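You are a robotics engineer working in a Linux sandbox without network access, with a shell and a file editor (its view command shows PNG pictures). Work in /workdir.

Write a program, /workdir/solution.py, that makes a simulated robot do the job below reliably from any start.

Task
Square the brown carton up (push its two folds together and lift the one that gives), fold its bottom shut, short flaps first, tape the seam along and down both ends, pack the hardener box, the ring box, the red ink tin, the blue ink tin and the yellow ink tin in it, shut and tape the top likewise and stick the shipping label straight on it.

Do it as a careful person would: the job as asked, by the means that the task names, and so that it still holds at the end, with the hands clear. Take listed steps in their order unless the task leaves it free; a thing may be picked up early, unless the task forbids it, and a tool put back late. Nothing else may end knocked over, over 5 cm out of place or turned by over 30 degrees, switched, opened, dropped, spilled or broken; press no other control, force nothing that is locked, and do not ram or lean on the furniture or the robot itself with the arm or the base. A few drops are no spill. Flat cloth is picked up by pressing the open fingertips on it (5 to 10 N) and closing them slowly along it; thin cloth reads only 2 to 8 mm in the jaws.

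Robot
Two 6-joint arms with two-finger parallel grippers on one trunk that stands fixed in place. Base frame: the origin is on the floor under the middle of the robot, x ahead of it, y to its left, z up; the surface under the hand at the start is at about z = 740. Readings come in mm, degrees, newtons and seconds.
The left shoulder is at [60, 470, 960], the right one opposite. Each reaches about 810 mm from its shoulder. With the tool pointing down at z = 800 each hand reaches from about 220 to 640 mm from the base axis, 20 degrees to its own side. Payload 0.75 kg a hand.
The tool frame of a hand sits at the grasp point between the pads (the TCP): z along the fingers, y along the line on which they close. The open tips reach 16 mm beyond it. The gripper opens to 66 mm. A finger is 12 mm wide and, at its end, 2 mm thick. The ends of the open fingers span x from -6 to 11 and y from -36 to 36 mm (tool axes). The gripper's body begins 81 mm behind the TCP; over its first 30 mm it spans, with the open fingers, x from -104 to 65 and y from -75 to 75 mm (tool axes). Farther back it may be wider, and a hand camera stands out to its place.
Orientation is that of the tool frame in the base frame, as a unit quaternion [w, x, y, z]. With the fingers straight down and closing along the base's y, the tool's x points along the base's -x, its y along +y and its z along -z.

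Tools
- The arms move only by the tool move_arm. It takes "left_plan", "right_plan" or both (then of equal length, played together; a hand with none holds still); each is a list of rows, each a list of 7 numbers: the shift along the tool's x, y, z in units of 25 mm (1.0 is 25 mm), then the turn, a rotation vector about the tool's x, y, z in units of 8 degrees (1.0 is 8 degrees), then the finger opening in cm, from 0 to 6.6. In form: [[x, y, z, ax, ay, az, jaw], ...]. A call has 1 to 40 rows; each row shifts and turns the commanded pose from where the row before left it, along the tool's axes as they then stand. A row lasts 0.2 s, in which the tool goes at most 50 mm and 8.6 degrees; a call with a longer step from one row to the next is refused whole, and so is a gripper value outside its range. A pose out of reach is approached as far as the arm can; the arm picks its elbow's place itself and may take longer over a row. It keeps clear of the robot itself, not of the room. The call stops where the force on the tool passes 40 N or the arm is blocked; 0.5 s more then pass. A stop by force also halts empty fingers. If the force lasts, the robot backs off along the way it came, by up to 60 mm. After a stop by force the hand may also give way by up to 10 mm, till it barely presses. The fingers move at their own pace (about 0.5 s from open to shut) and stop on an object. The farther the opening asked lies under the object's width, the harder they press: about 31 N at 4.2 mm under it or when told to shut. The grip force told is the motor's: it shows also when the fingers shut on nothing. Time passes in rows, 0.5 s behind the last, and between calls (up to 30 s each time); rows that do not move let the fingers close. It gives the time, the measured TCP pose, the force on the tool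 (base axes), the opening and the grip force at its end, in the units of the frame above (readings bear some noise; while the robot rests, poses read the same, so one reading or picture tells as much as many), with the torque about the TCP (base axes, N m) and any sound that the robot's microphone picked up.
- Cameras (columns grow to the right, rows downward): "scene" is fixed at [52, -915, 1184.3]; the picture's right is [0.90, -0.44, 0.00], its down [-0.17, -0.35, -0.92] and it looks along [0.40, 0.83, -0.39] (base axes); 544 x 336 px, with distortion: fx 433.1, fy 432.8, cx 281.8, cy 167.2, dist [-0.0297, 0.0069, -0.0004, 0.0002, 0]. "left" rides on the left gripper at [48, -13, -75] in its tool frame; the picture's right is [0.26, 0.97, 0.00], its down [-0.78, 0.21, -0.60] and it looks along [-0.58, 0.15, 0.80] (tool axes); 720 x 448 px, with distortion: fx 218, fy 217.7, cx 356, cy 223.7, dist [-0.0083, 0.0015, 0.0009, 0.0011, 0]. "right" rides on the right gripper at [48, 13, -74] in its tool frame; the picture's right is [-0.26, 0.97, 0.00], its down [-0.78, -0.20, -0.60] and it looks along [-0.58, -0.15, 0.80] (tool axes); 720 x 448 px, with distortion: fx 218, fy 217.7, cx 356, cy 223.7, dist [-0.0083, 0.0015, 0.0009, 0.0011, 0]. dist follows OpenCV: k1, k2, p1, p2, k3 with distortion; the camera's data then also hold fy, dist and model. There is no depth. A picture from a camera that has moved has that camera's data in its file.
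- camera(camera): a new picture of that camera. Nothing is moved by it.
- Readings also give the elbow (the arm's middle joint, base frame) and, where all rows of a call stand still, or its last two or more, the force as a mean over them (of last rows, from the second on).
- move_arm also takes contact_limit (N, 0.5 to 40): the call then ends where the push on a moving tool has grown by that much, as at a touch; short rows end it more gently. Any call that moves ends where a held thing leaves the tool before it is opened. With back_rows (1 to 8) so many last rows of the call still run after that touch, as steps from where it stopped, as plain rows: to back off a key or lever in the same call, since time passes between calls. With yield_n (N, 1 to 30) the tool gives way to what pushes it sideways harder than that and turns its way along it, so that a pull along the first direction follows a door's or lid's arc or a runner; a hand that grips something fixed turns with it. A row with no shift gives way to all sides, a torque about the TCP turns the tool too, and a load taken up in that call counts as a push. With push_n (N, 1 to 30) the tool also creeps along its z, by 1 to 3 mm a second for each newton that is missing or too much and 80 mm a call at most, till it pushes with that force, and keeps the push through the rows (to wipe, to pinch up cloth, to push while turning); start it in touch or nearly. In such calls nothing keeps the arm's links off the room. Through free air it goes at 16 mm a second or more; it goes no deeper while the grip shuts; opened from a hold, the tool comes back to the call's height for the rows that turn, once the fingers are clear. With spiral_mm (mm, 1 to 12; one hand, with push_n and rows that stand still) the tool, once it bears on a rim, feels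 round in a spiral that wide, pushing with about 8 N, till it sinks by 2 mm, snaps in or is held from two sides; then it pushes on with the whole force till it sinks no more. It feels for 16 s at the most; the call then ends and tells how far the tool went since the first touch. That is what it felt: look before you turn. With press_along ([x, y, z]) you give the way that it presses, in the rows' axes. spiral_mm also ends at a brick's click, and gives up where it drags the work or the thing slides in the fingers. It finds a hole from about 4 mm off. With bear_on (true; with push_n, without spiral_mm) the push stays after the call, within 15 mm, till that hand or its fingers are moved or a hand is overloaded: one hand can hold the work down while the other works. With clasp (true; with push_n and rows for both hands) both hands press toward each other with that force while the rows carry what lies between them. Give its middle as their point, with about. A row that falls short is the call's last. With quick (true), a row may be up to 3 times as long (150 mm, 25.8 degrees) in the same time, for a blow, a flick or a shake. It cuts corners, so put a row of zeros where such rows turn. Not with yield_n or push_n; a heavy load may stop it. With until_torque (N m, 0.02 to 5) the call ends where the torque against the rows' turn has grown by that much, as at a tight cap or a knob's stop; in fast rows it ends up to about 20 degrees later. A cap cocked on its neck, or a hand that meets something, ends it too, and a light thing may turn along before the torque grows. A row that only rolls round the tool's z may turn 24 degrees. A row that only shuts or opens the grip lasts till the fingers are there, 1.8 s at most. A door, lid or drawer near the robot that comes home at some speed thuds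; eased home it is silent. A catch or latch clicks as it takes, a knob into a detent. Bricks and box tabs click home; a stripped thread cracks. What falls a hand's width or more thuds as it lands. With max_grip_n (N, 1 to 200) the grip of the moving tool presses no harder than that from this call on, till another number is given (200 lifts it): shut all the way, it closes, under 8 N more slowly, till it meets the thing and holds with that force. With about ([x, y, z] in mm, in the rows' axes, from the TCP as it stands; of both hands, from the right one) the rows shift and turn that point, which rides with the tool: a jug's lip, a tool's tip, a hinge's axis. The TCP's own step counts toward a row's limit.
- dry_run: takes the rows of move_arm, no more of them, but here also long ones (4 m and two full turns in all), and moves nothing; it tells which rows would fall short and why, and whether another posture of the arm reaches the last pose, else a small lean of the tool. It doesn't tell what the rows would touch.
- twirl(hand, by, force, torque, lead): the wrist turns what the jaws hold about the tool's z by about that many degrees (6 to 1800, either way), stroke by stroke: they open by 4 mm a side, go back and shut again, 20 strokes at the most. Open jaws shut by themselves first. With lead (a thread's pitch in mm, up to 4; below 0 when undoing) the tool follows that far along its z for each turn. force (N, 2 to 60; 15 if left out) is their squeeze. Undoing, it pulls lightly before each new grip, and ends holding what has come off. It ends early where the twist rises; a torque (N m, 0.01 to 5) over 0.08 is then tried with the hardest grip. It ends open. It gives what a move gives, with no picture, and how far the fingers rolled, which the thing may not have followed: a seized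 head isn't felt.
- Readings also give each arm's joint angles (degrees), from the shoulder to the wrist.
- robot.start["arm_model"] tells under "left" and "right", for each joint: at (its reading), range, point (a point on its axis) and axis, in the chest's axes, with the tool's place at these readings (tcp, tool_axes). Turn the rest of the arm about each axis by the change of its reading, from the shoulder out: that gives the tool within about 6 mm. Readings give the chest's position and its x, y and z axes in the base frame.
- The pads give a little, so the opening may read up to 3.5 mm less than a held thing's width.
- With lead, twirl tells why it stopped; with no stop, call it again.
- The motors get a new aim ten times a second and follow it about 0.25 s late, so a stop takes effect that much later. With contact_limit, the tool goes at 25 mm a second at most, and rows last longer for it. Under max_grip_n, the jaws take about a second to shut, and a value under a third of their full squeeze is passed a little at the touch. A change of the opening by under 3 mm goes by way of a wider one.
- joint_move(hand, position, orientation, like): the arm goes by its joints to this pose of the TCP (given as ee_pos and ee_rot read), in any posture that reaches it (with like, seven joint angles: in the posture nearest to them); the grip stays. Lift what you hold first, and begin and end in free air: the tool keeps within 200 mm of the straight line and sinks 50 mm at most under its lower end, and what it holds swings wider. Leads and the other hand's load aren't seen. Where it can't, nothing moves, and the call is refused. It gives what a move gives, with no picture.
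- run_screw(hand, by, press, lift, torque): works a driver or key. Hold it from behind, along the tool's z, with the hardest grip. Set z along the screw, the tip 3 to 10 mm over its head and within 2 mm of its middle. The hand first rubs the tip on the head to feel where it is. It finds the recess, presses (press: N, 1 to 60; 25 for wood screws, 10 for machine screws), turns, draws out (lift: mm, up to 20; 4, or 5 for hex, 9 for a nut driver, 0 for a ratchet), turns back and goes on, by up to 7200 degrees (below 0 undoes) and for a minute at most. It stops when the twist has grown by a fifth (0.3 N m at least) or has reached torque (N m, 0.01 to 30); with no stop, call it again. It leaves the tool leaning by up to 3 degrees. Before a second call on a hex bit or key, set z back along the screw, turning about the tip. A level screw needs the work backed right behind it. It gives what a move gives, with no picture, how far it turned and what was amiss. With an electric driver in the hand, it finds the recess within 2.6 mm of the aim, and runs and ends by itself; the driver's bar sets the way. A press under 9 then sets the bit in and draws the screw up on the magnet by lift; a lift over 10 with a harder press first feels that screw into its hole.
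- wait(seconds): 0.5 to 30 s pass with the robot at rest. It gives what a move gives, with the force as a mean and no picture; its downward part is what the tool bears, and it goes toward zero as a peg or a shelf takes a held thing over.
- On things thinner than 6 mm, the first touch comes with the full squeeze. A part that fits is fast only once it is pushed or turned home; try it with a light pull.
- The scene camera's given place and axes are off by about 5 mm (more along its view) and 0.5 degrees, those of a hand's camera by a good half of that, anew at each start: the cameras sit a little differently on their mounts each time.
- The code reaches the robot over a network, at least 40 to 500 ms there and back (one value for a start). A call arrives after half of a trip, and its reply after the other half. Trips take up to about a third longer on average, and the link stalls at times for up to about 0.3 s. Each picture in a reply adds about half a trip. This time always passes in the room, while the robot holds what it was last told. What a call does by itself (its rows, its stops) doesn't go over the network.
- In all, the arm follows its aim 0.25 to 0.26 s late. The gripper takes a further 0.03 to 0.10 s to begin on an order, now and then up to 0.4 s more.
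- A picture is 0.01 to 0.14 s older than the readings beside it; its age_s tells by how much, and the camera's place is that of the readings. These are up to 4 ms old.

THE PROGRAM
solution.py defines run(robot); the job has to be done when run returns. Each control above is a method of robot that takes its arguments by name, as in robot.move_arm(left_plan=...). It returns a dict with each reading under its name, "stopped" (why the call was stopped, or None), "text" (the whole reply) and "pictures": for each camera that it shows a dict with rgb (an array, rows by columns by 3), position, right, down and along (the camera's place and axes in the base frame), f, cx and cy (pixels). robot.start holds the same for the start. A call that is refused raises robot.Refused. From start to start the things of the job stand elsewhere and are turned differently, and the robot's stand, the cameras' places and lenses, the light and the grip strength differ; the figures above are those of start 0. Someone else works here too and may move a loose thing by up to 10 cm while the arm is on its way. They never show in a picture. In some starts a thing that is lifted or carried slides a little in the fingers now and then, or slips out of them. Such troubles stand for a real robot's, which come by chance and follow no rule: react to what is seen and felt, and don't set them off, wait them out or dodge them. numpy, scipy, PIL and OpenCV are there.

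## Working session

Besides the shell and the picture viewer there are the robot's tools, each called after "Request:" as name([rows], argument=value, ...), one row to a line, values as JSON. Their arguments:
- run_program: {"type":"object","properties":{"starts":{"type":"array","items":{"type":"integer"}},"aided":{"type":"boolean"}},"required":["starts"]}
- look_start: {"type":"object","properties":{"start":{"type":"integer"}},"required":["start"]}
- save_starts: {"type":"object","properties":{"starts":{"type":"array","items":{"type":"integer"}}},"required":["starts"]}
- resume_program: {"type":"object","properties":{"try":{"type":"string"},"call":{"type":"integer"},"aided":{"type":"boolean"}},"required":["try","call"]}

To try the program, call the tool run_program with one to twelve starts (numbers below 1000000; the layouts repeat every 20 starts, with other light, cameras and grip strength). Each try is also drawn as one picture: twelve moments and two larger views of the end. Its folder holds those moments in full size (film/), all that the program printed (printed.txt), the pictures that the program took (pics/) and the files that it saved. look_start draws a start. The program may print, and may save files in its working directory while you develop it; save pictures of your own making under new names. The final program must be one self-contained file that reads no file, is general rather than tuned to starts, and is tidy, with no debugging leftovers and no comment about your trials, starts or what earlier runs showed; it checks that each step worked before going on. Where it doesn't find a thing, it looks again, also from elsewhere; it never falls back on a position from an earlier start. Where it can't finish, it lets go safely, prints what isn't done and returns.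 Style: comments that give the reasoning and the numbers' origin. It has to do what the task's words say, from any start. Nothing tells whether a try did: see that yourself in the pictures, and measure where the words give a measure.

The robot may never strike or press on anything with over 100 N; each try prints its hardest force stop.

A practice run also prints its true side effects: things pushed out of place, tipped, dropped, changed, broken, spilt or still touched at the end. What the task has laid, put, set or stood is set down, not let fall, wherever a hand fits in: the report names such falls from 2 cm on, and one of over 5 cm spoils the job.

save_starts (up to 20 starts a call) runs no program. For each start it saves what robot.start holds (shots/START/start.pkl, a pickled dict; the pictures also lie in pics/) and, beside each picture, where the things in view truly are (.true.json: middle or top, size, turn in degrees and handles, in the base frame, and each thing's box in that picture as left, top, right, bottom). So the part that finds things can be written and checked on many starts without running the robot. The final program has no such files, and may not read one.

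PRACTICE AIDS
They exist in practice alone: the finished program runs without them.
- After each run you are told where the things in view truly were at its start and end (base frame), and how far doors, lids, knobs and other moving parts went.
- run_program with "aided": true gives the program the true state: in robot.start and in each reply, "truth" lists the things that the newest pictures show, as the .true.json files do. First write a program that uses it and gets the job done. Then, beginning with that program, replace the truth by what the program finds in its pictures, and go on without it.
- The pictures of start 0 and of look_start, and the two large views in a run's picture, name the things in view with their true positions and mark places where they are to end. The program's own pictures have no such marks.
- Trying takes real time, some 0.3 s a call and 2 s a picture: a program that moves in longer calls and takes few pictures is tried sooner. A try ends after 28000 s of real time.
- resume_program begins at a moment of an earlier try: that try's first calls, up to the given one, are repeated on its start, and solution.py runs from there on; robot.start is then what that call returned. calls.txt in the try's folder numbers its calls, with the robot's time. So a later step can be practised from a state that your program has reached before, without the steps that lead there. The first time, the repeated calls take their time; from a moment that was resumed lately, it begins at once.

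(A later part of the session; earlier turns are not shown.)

```bash
cd /workdir; ls; ls src exp tools; wc -l src/*.py
```

```text
__pycache__
build.sh
exp
old
pics
runs
shots
solution.py
src
start0
tmp
tools
exp:
e1.py
e10.py
e11.py
e12.py
e13.py
e14.py
e15.py
e16.py
e17.py
e18.py
e19.py
e2.py
e20.py
e21.py
e22.py
e23.py
e24.py
e25.py
e26.py
e27.py
e28.py
e29.py
e3.py
e4.py
e5.py
e6.py
e7.py
e8.py
e9.py
p1.py
s1.py

src:
a_geom.py
b_robot.py
c_view.py
d_room.py
dev.py
e_carton.py
f_fit.py
g_things.py
h_survey.py
i_items.py

tools:
lib.py
mock.py
mock_extra.py
mont.py
  173 src/a_geom.py
  247 src/b_robot.py
  121 src/c_view.py
  176 src/d_room.py
   93 src/dev.py
   49 src/e_carton.py
  157 src/f_fit.py
  105 src/g_things.py
  169 src/h_survey.py
  115 src/i_items.py
 1405 total
```

```bash
cd /workdir; cat src/a_geom.py src/b_robot.py
```

```text
import copy
from itertools import product

import cv2
import numpy as np
from scipy.optimize import least_squares
from scipy.spatial.transform import Rotation

# ----------------------------------------------------------------------------------------------
# Geometry. Lengths are in mm, angles in degrees, in the robot's base frame unless said otherwise.
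# ----------------------------------------------------------------------------------------------

X, Y, Z = np.eye(3)
TABLE = 740.0


def vec(*numbers):
    return np.array(numbers, float)


def unit(v):
    v = np.asarray(v, float)
    return v / np.linalg.norm(v)


def rot(axis, degrees):
    return Rotation.from_rotvec(unit(axis) * np.radians(degrees)).as_matrix()


def rotvec(R):
    return np.degrees(Rotation.from_matrix(R).as_rotvec())


def from_rotvec(degrees):
    return Rotation.from_rotvec(np.radians(degrees)).as_matrix()


def cos(degrees):
    return np.cos(np.radians(degrees))


def sin(degrees):
    return np.sin(np.radians(degrees))


def atan2(y, x):
    return np.degrees(np.arctan2(y, x))


def rot_x(a):
    c, s = cos(a), sin(a)
    return np.array([[1, 0, 0], [0, c, -s], [0, s, c]])


def rot_y(a):
    c, s = cos(a), sin(a)
    return np.array([[c, 0, s], [0, 1, 0], [-s, 0, c]])


def rot_z(a):
    c, s = cos(a), sin(a)
    return np.array([[c, -s, 0], [s, c, 0], [0, 0, 1]])


def wrap(degrees, period=360.0):
    return (degrees + period / 2) % period - period / 2


def heading(degrees):
    return vec(cos(degrees), sin(degrees), 0)


def axes(z, x):
    """The orientation whose z is `z` and whose x lies as near to `x` as it can."""
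    z = unit(z)
    x = unit(np.asarray(x, float) - z * np.dot(x, z))
    return np.column_stack([x, np.cross(z, x), z])


class Pose:
    """A rigid frame: position p and rotation matrix R."""

    def __init__(self, p=(0, 0, 0), R=np.eye(3)):
        self.p = np.array(p, float)
        self.R = np.array(R, float)

    def __matmul__(self, other):
        if isinstance(other, Pose):
            return Pose(self.p + self.R @ other.p, self.R @ other.R)
        return np.asarray(other, float) @ self.R.T + self.p

    def inv(self):
        return Pose(-self.R.T @ self.p, self.R.T)

    def moved(self, shift):
        return Pose(self.p + shift, self.R)

    def ahead(self, mm):
        """Shifted along its own z: for a tool, along the fingers."""
        return Pose(self.p + mm * self.R[:, 2], self.R)

    def turned(self, R, about=None):
        about = self.p if about is None else about
        return Pose(about + R @ (self.p - about), R @ self.R)

    def toward(self, other, part):
        return Pose(self.p + part * (other.p - self.p),
                    self.R @ from_rotvec(part * rotvec(self.R.T @ other.R)))

    @property
    def yaw(self):
        return atan2(self.R[1, 0], self.R[0, 0])


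# Link lengths and joint ranges, as robot.start["arm_model"] gives them (its third joint is rigid).
UPPER_ARM = vec(59.55, 0, 300)
FOREARM = 300.0
HAND = 199.8
JOINT_MIN = vec(-175, -104, 2, -175, -105, -175)
JOINT_MAX = vec(175, 70, 178, 175, 126, 175)
SHOULDER = {"left": vec(60, 470, 960), "right": vec(60, -470, 960)}
MIRROR = {"left": -1.0, "right": 1.0}


def chain(side, q):
    """Tool pose, and a point on each joint's axis with that axis, at joint angles q."""
    s = MIRROR[side]
    R0 = rot_z(s * q[0])
    R1 = R0 @ rot_y(q[1])
    R2 = R1 @ rot_y(q[2])
    R3 = R2 @ rot_z(s * q[3])
    R5 = R3 @ rot_y(q[4]) @ rot_z(s * q[5])
    elbow = SHOULDER[side] + R1 @ UPPER_ARM
    wrist = elbow + FOREARM * R2[:, 2]
    points = np.array([SHOULDER[side], SHOULDER[side], elbow, wrist, wrist, wrist])
    joint_axes = np.array([s * Z, R0[:, 1], R0[:, 1], s * R2[:, 2], R3[:, 1], s * R5[:, 2]])
    return Pose(wrist + HAND * R5[:, 2], R5), points, joint_axes


def forward(side, q):
    return chain(side, q)[0]


def jacobian(side, q):
    """Rows: the TCP's velocity (m) and spin per radian of each joint."""
    tool, points, joint_axes = chain(side, q)
    return np.vstack([np.cross(joint_axes, (tool.p - points) / 1000).T, joint_axes.T])


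def inverse(side, pose, near=None):
    """Joint angles for a tool pose, elbow up. Of the two wrist postures it gives the one nearest
    to `near`, or the one with the wrist bent forward. Out of reach, the arm is stretched."""
    s = MIRROR[side]
    w = pose.p - HAND * pose.R[:, 2] - SHOULDER[side]
    bearing = atan2(w[1], w[0])
    upper, offset = np.linalg.norm(UPPER_ARM), atan2(UPPER_ARM[0], UPPER_ARM[2])
    bend = np.degrees(np.arccos(np.clip(
        (w @ w - upper ** 2 - FOREARM ** 2) / (2 * upper * FOREARM), -1, 1)))
    lean = atan2(np.hypot(w[0], w[1]), w[2]) - atan2(FOREARM * sin(bend), upper + FOREARM * cos(bend))
    arm = [s * bearing, lean - offset, bend + offset]
    M = (rot_z(bearing) @ rot_y(lean + bend)).T @ pose.R
    roll, pitch = atan2(M[1, 2], M[0, 2]), atan2(np.hypot(M[0, 2], M[1, 2]), M[2, 2])
    spin = atan2(M[2, 1], -M[2, 0])
    postures = [vec(*arm, s * roll, pitch, s * spin),
                vec(*arm, wrap(s * roll + 180), -pitch, wrap(s * spin + 180))]
    if near is None:
        return postures[0]
    return min(postures, key=lambda q: np.abs(wrap(q - near)).sum())


def joint_margin(q):
    """Degrees to the nearest joint limit; the elbow's is where the arm is stretched (11.2)."""
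    return min((q - JOINT_MIN).min(), (JOINT_MAX - q).min(), q[2] - 12.0)


# ----------------------------------------------------------------------------------------------
# The arms
# ----------------------------------------------------------------------------------------------

SIDES = ("left", "right")
OPEN = 66.0
TIP = 16.0                      # the fingertips lie this far beyond the TCP
DOWN = axes(-Z, -X)

# A joint stops short of its command by its friction (degrees, from command minus reading in slow
# free moves); the two lifting joints also hang a little below it.
FRICTION = vec(0.22, 0.6, 0.52, 0.15, 0.12, 0.35)
DROOP = vec(0, -0.2, -0.1, 0, 0, 0)
# Degrees that a joint gives per N m (command minus reading against the force, pushing on things).
COMPLIANCE = vec(0.75, 0.28, 0.25, 0.55, 0.33, 3.0)


class Trouble(Exception):
    """A step could not be done."""


def gravity_torques(side, q):
    """N m about each joint from the weight of three links of about 0.8 kg."""
    tool, points, joint_axes = chain(side, q)
    shoulder, elbow, wrist = points[1:4]
    middles = [(1, shoulder + 0.72 * (elbow - shoulder)), (2, elbow + 0.62 * (wrist - elbow)),
               (5, wrist + 0.5 * (tool.p - wrist))]
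    torques = np.zeros(6)
    for last, middle in middles:
        about = (np.cross((middle - points) / 1000, -8.0 * Z) * joint_axes).sum(1)
        torques[:last + 1] += about[:last + 1]
    return torques


def camera_pose(picture):
    return Pose(picture["position"], axes(picture["along"], picture["right"]))


class Arm:
    """One arm. `pose` and `goal` are where the tool truly is and is meant to be; `aim` is the
    pose that the robot has been commanded, which leads the goal by the friction and by `bias`."""

    def __init__(self, side, reply):
        self.side = side
        self.offsets = np.zeros(6)          # true joint angle minus reading
        self.sag = np.zeros(6)              # the same, per N m of the arm's weight
        self.base = Pose()                  # how the whole arm is off its given place
        self.bias = np.zeros(6)
        self.lead = np.zeros(6)
        self.touch_point = TIP * Z          # where the tool touches the work (tool frame)
        self.load, self.load_point = 0.0, np.zeros(3)
        self.held = None                    # balls round what the hand holds (tool frame)
        self.jaw = OPEN
        self.read(reply)
        self.restart()
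        self.eye = self.aim.inv() @ camera_pose(reply["pictures"][side])

    def read(self, reply):
        """The tool's pose reads steadier than the joint angles, so these only pick the posture."""
        s = self.side
        tool = Pose(reply[s + "_ee_pos"], Rotation.from_quat(np.roll(reply[s + "_ee_rot"], -1)).as_matrix())
        angles = np.delete(np.array(reply[s + "_joint angles"], float), 2)
        off = forward(s, angles)
        twist = np.r_[np.degrees(tool.p - off.p) / 1000, rotvec(tool.R @ off.R.T)]
        self.q = angles + np.linalg.pinv(jacobian(s, angles), 0.01) @ twist
        self.force = np.array(reply.get(s + "_mean force", reply[s + "_wrist_force"]), float)
        self.width = reply[s + "_width"]

    def restart(self):
        """After a stop the robot takes the measured pose as its command."""
        self.goal_q = self.q.copy()
        self.push = np.zeros(3)
        self.aim = forward(self.side, self.q)

    def error(self, q):
        return self.offsets + self.sag * gravity_torques(self.side, q)

    def true(self, q):
        return self.base @ forward(self.side, q + self.error(q))

    @property
    def pose(self):
        return self.true(self.q)

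    @property
    def goal(self):
        return self.true(self.goal_q)

    def joints_for(self, pose, near=None):
        q = inverse(self.side, self.base.inv() @ pose, near)
        return q - self.error(q)

    def give(self, q, force, at):
        """How far the joints give when the tool's point `at` pushes with a force."""
        lever = forward(self.side, q).R @ at / 1000
        return COMPLIANCE * (jacobian(self.side, q).T @ np.r_[force, np.cross(lever, force)])

    def shortfall(self):
        """What the touch point lacks of its goal (mm), and the push that would make up for it."""
        lack = self.goal @ self.touch_point - self.pose @ self.touch_point
        here = forward(self.side, self.q) @ self.touch_point
        yields = np.column_stack([forward(self.side, self.q + self.give(self.q, force, self.touch_point))
                                  @ self.touch_point - here for force in (X, Y, Z)])
        # The added 1 mm/N keeps the push small along a stretched arm, which hardly yields.
        return lack, np.linalg.solve(yields + np.eye(3), lack)

    def row_to(self, q, push):
        """The row that takes the command on to joint angles q, pushing with a force."""
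        self.lead = np.clip(self.lead + 4 * (q - self.goal_q), -FRICTION, FRICTION)
        self.goal_q, self.push = q, push
        ahead = (self.lead + DROOP + self.bias + self.give(q, push, self.touch_point)
                 + self.give(q, self.load * Z, self.load_point))
        step = self.aim.inv() @ forward(self.side, q + ahead)
        step = Pose().toward(step, 1 / max(1, np.linalg.norm(step.p) / 49, np.linalg.norm(rotvec(step.R)) / 8.5))
        self.aim = self.aim @ step
        return [*map(float, step.p / 25), *map(float, rotvec(step.R) / 8), self.jaw / 10]


class Press(Pose):
    """A goal at which the tool also pushes with a force (N, base axes)."""

    def __init__(self, pose, force):
        super().__init__(pose.p, pose.R)
        self.force = np.array(force, float)


class Swing:
    """A goal that is reached by turning the joints evenly, not along a straight line."""

    def __init__(self, pose, near=None):
        self.pose, self.near = pose, near


class Rig:
    def __init__(self, robot):
        self.robot = robot
        self.arms = {side: Arm(side, robot.start) for side in SIDES}
        self.left, self.right = self.arms["left"], self.arms["right"]
        self.mounts = {camera: Pose() for camera in (*SIDES, "scene")}      # true pose in the told one
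        self.white = {camera: np.full(3, 200.0) for camera in self.mounts}  # the table's colour
        self.heard = ""

    def leg(self, arm, q, goal, count):
        """Joint angles of `count` rows from q to a goal."""
        parts = np.arange(1, count + 1) / count
        if isinstance(goal, Swing):
            goal = arm.joints_for(goal.pose, goal.near)
        if not isinstance(goal, Pose):
            return [q + part * (goal - q) for part in parts]
        start, track = arm.true(q), []
        for part in parts:
            q = arm.joints_for(start.toward(goal, part), q)
            track.append(q)
        return track

    def move(self, left=None, right=None, step=36.0, turn=6.5, **options):
        """Take one or both hands through their goals together, by at most `step` mm and `turn`
        degrees a row (the rest up to the robot's 50 mm and 8.6 degrees is for the friction lead).
        Gives the reason if the robot stopped on the way."""
        ways = {self.arms[s]: w if isinstance(w, list) else [w]
                for s, w in zip(SIDES, (left, right)) if w is not None}
        tracks = {arm: [(arm.goal_q, arm.push)] for arm in ways}
        for k in range(max(map(len, ways.values()))):
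            goals = {arm: way[min(k, len(way) - 1)] for arm, way in ways.items()}
            pushes = {arm: getattr(goal, "force", np.zeros(3)) for arm, goal in goals.items()}
            count = int(1 + max(np.linalg.norm(pushes[arm] - tracks[arm][-1][1]) for arm in ways) // 5)
            while True:
                legs = {arm: self.leg(arm, tracks[arm][-1][0], goals[arm], count) for arm in ways}
                excess = 0.0
                for arm, leg in legs.items():
                    poses = [forward(arm.side, q) for q in [tracks[arm][-1][0]] + leg]
                    for a, b in zip(poses, poses[1:]):
                        excess = max(excess, np.linalg.norm(b.p - a.p) / step,
                                     np.linalg.norm(rotvec(a.R.T @ b.R)) / turn)
                if excess <= 1.02:
                    break
                count = max(count + 1, int(count * excess))
            for arm, leg in legs.items():
                tracks[arm] += zip(leg, np.linspace(tracks[arm][-1][1], pushes[arm], count + 1)[1:])
        for arm, track in tracks.items():
            worst = min((q for q, _ in track[1:]), key=joint_margin)
            if joint_margin(worst) < 0.5:
                raise Trouble(f"the {arm.side} arm does not reach {forward(arm.side, worst).p.round()} ({worst.round()})")
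        for first in range(1, len(next(iter(tracks.values()))), 40):
            stopped = self.send({arm: track[first:first + 40] for arm, track in tracks.items()}, options)
            if stopped:
                return stopped
        return None

    def work(self, limit=8.0, within=5.0, step=10.0, **ways):
        """Like move, against work that resists: the arms yield by up to 7 mm a newton, so after
        each goal they push harder, by `limit` N at most, toward what they lack of it."""
        extra = {side: np.zeros(3) for side in ways}
        for goals in zip(*ways.values()):
            for _ in range(3):
                self.move(step=step, **{side: Press(goal, getattr(goal, "force", 0) + extra[side])
                                        for side, goal in zip(ways, goals)})
                worst = 0.0
                for side in ways:
                    lack, push = self.arms[side].shortfall()
                    worst = max(worst, np.linalg.norm(lack))
                    extra[side] += 0.9 * push
                    extra[side] /= max(1, np.linalg.norm(extra[side]) / limit)
                print("   work", worst, extra)
                if worst < within:
                    break
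        return worst

    def send(self, tracks, options):
        plans = {arm.side + "_plan": [arm.row_to(*row) for row in track] for arm, track in tracks.items()}
        reply = self.robot.move_arm(**plans, **options)
        for arm in self.arms.values():
            arm.read(reply)
        self.heard += str(reply.get("heard", ""))
        stopped = reply["stopped"] or ("out of reach" if "out of reach" in reply["text"] else None)
        if stopped:
            for arm in self.arms.values():
                arm.restart()
        return stopped

    def stay(self, arm, rows=1, **options):
        return self.send({arm: [(arm.goal_q, arm.push)] * rows}, options)

    def settle(self, *arms, within=2.0, tries=2):
        """In free air: make up for what the joints still lack of their goal."""
        for _ in range(tries):
            off = [arm for arm in arms if np.linalg.norm(arm.pose.p - arm.goal.p) > within
                   or np.abs(arm.q - arm.goal_q).max() > 0.4 * within]
            if not off:
                return
            tracks = {}
            for arm in off:
                lack = arm.goal_q - arm.q
                arm.bias += 0.6 * np.clip(lack, -4, 4)
                tracks[arm] = [(arm.q + lack / 2, arm.push), (arm.goal_q, arm.push)]
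                arm.goal_q = arm.q
            self.send(tracks, {})

    def grip(self, arm, opening, **options):
        arm.jaw = opening
        self.stay(arm, **options)
        return arm.width

    def look(self, camera):
        return View(self, camera, self.robot.camera(camera=camera)["pictures"][camera])
```

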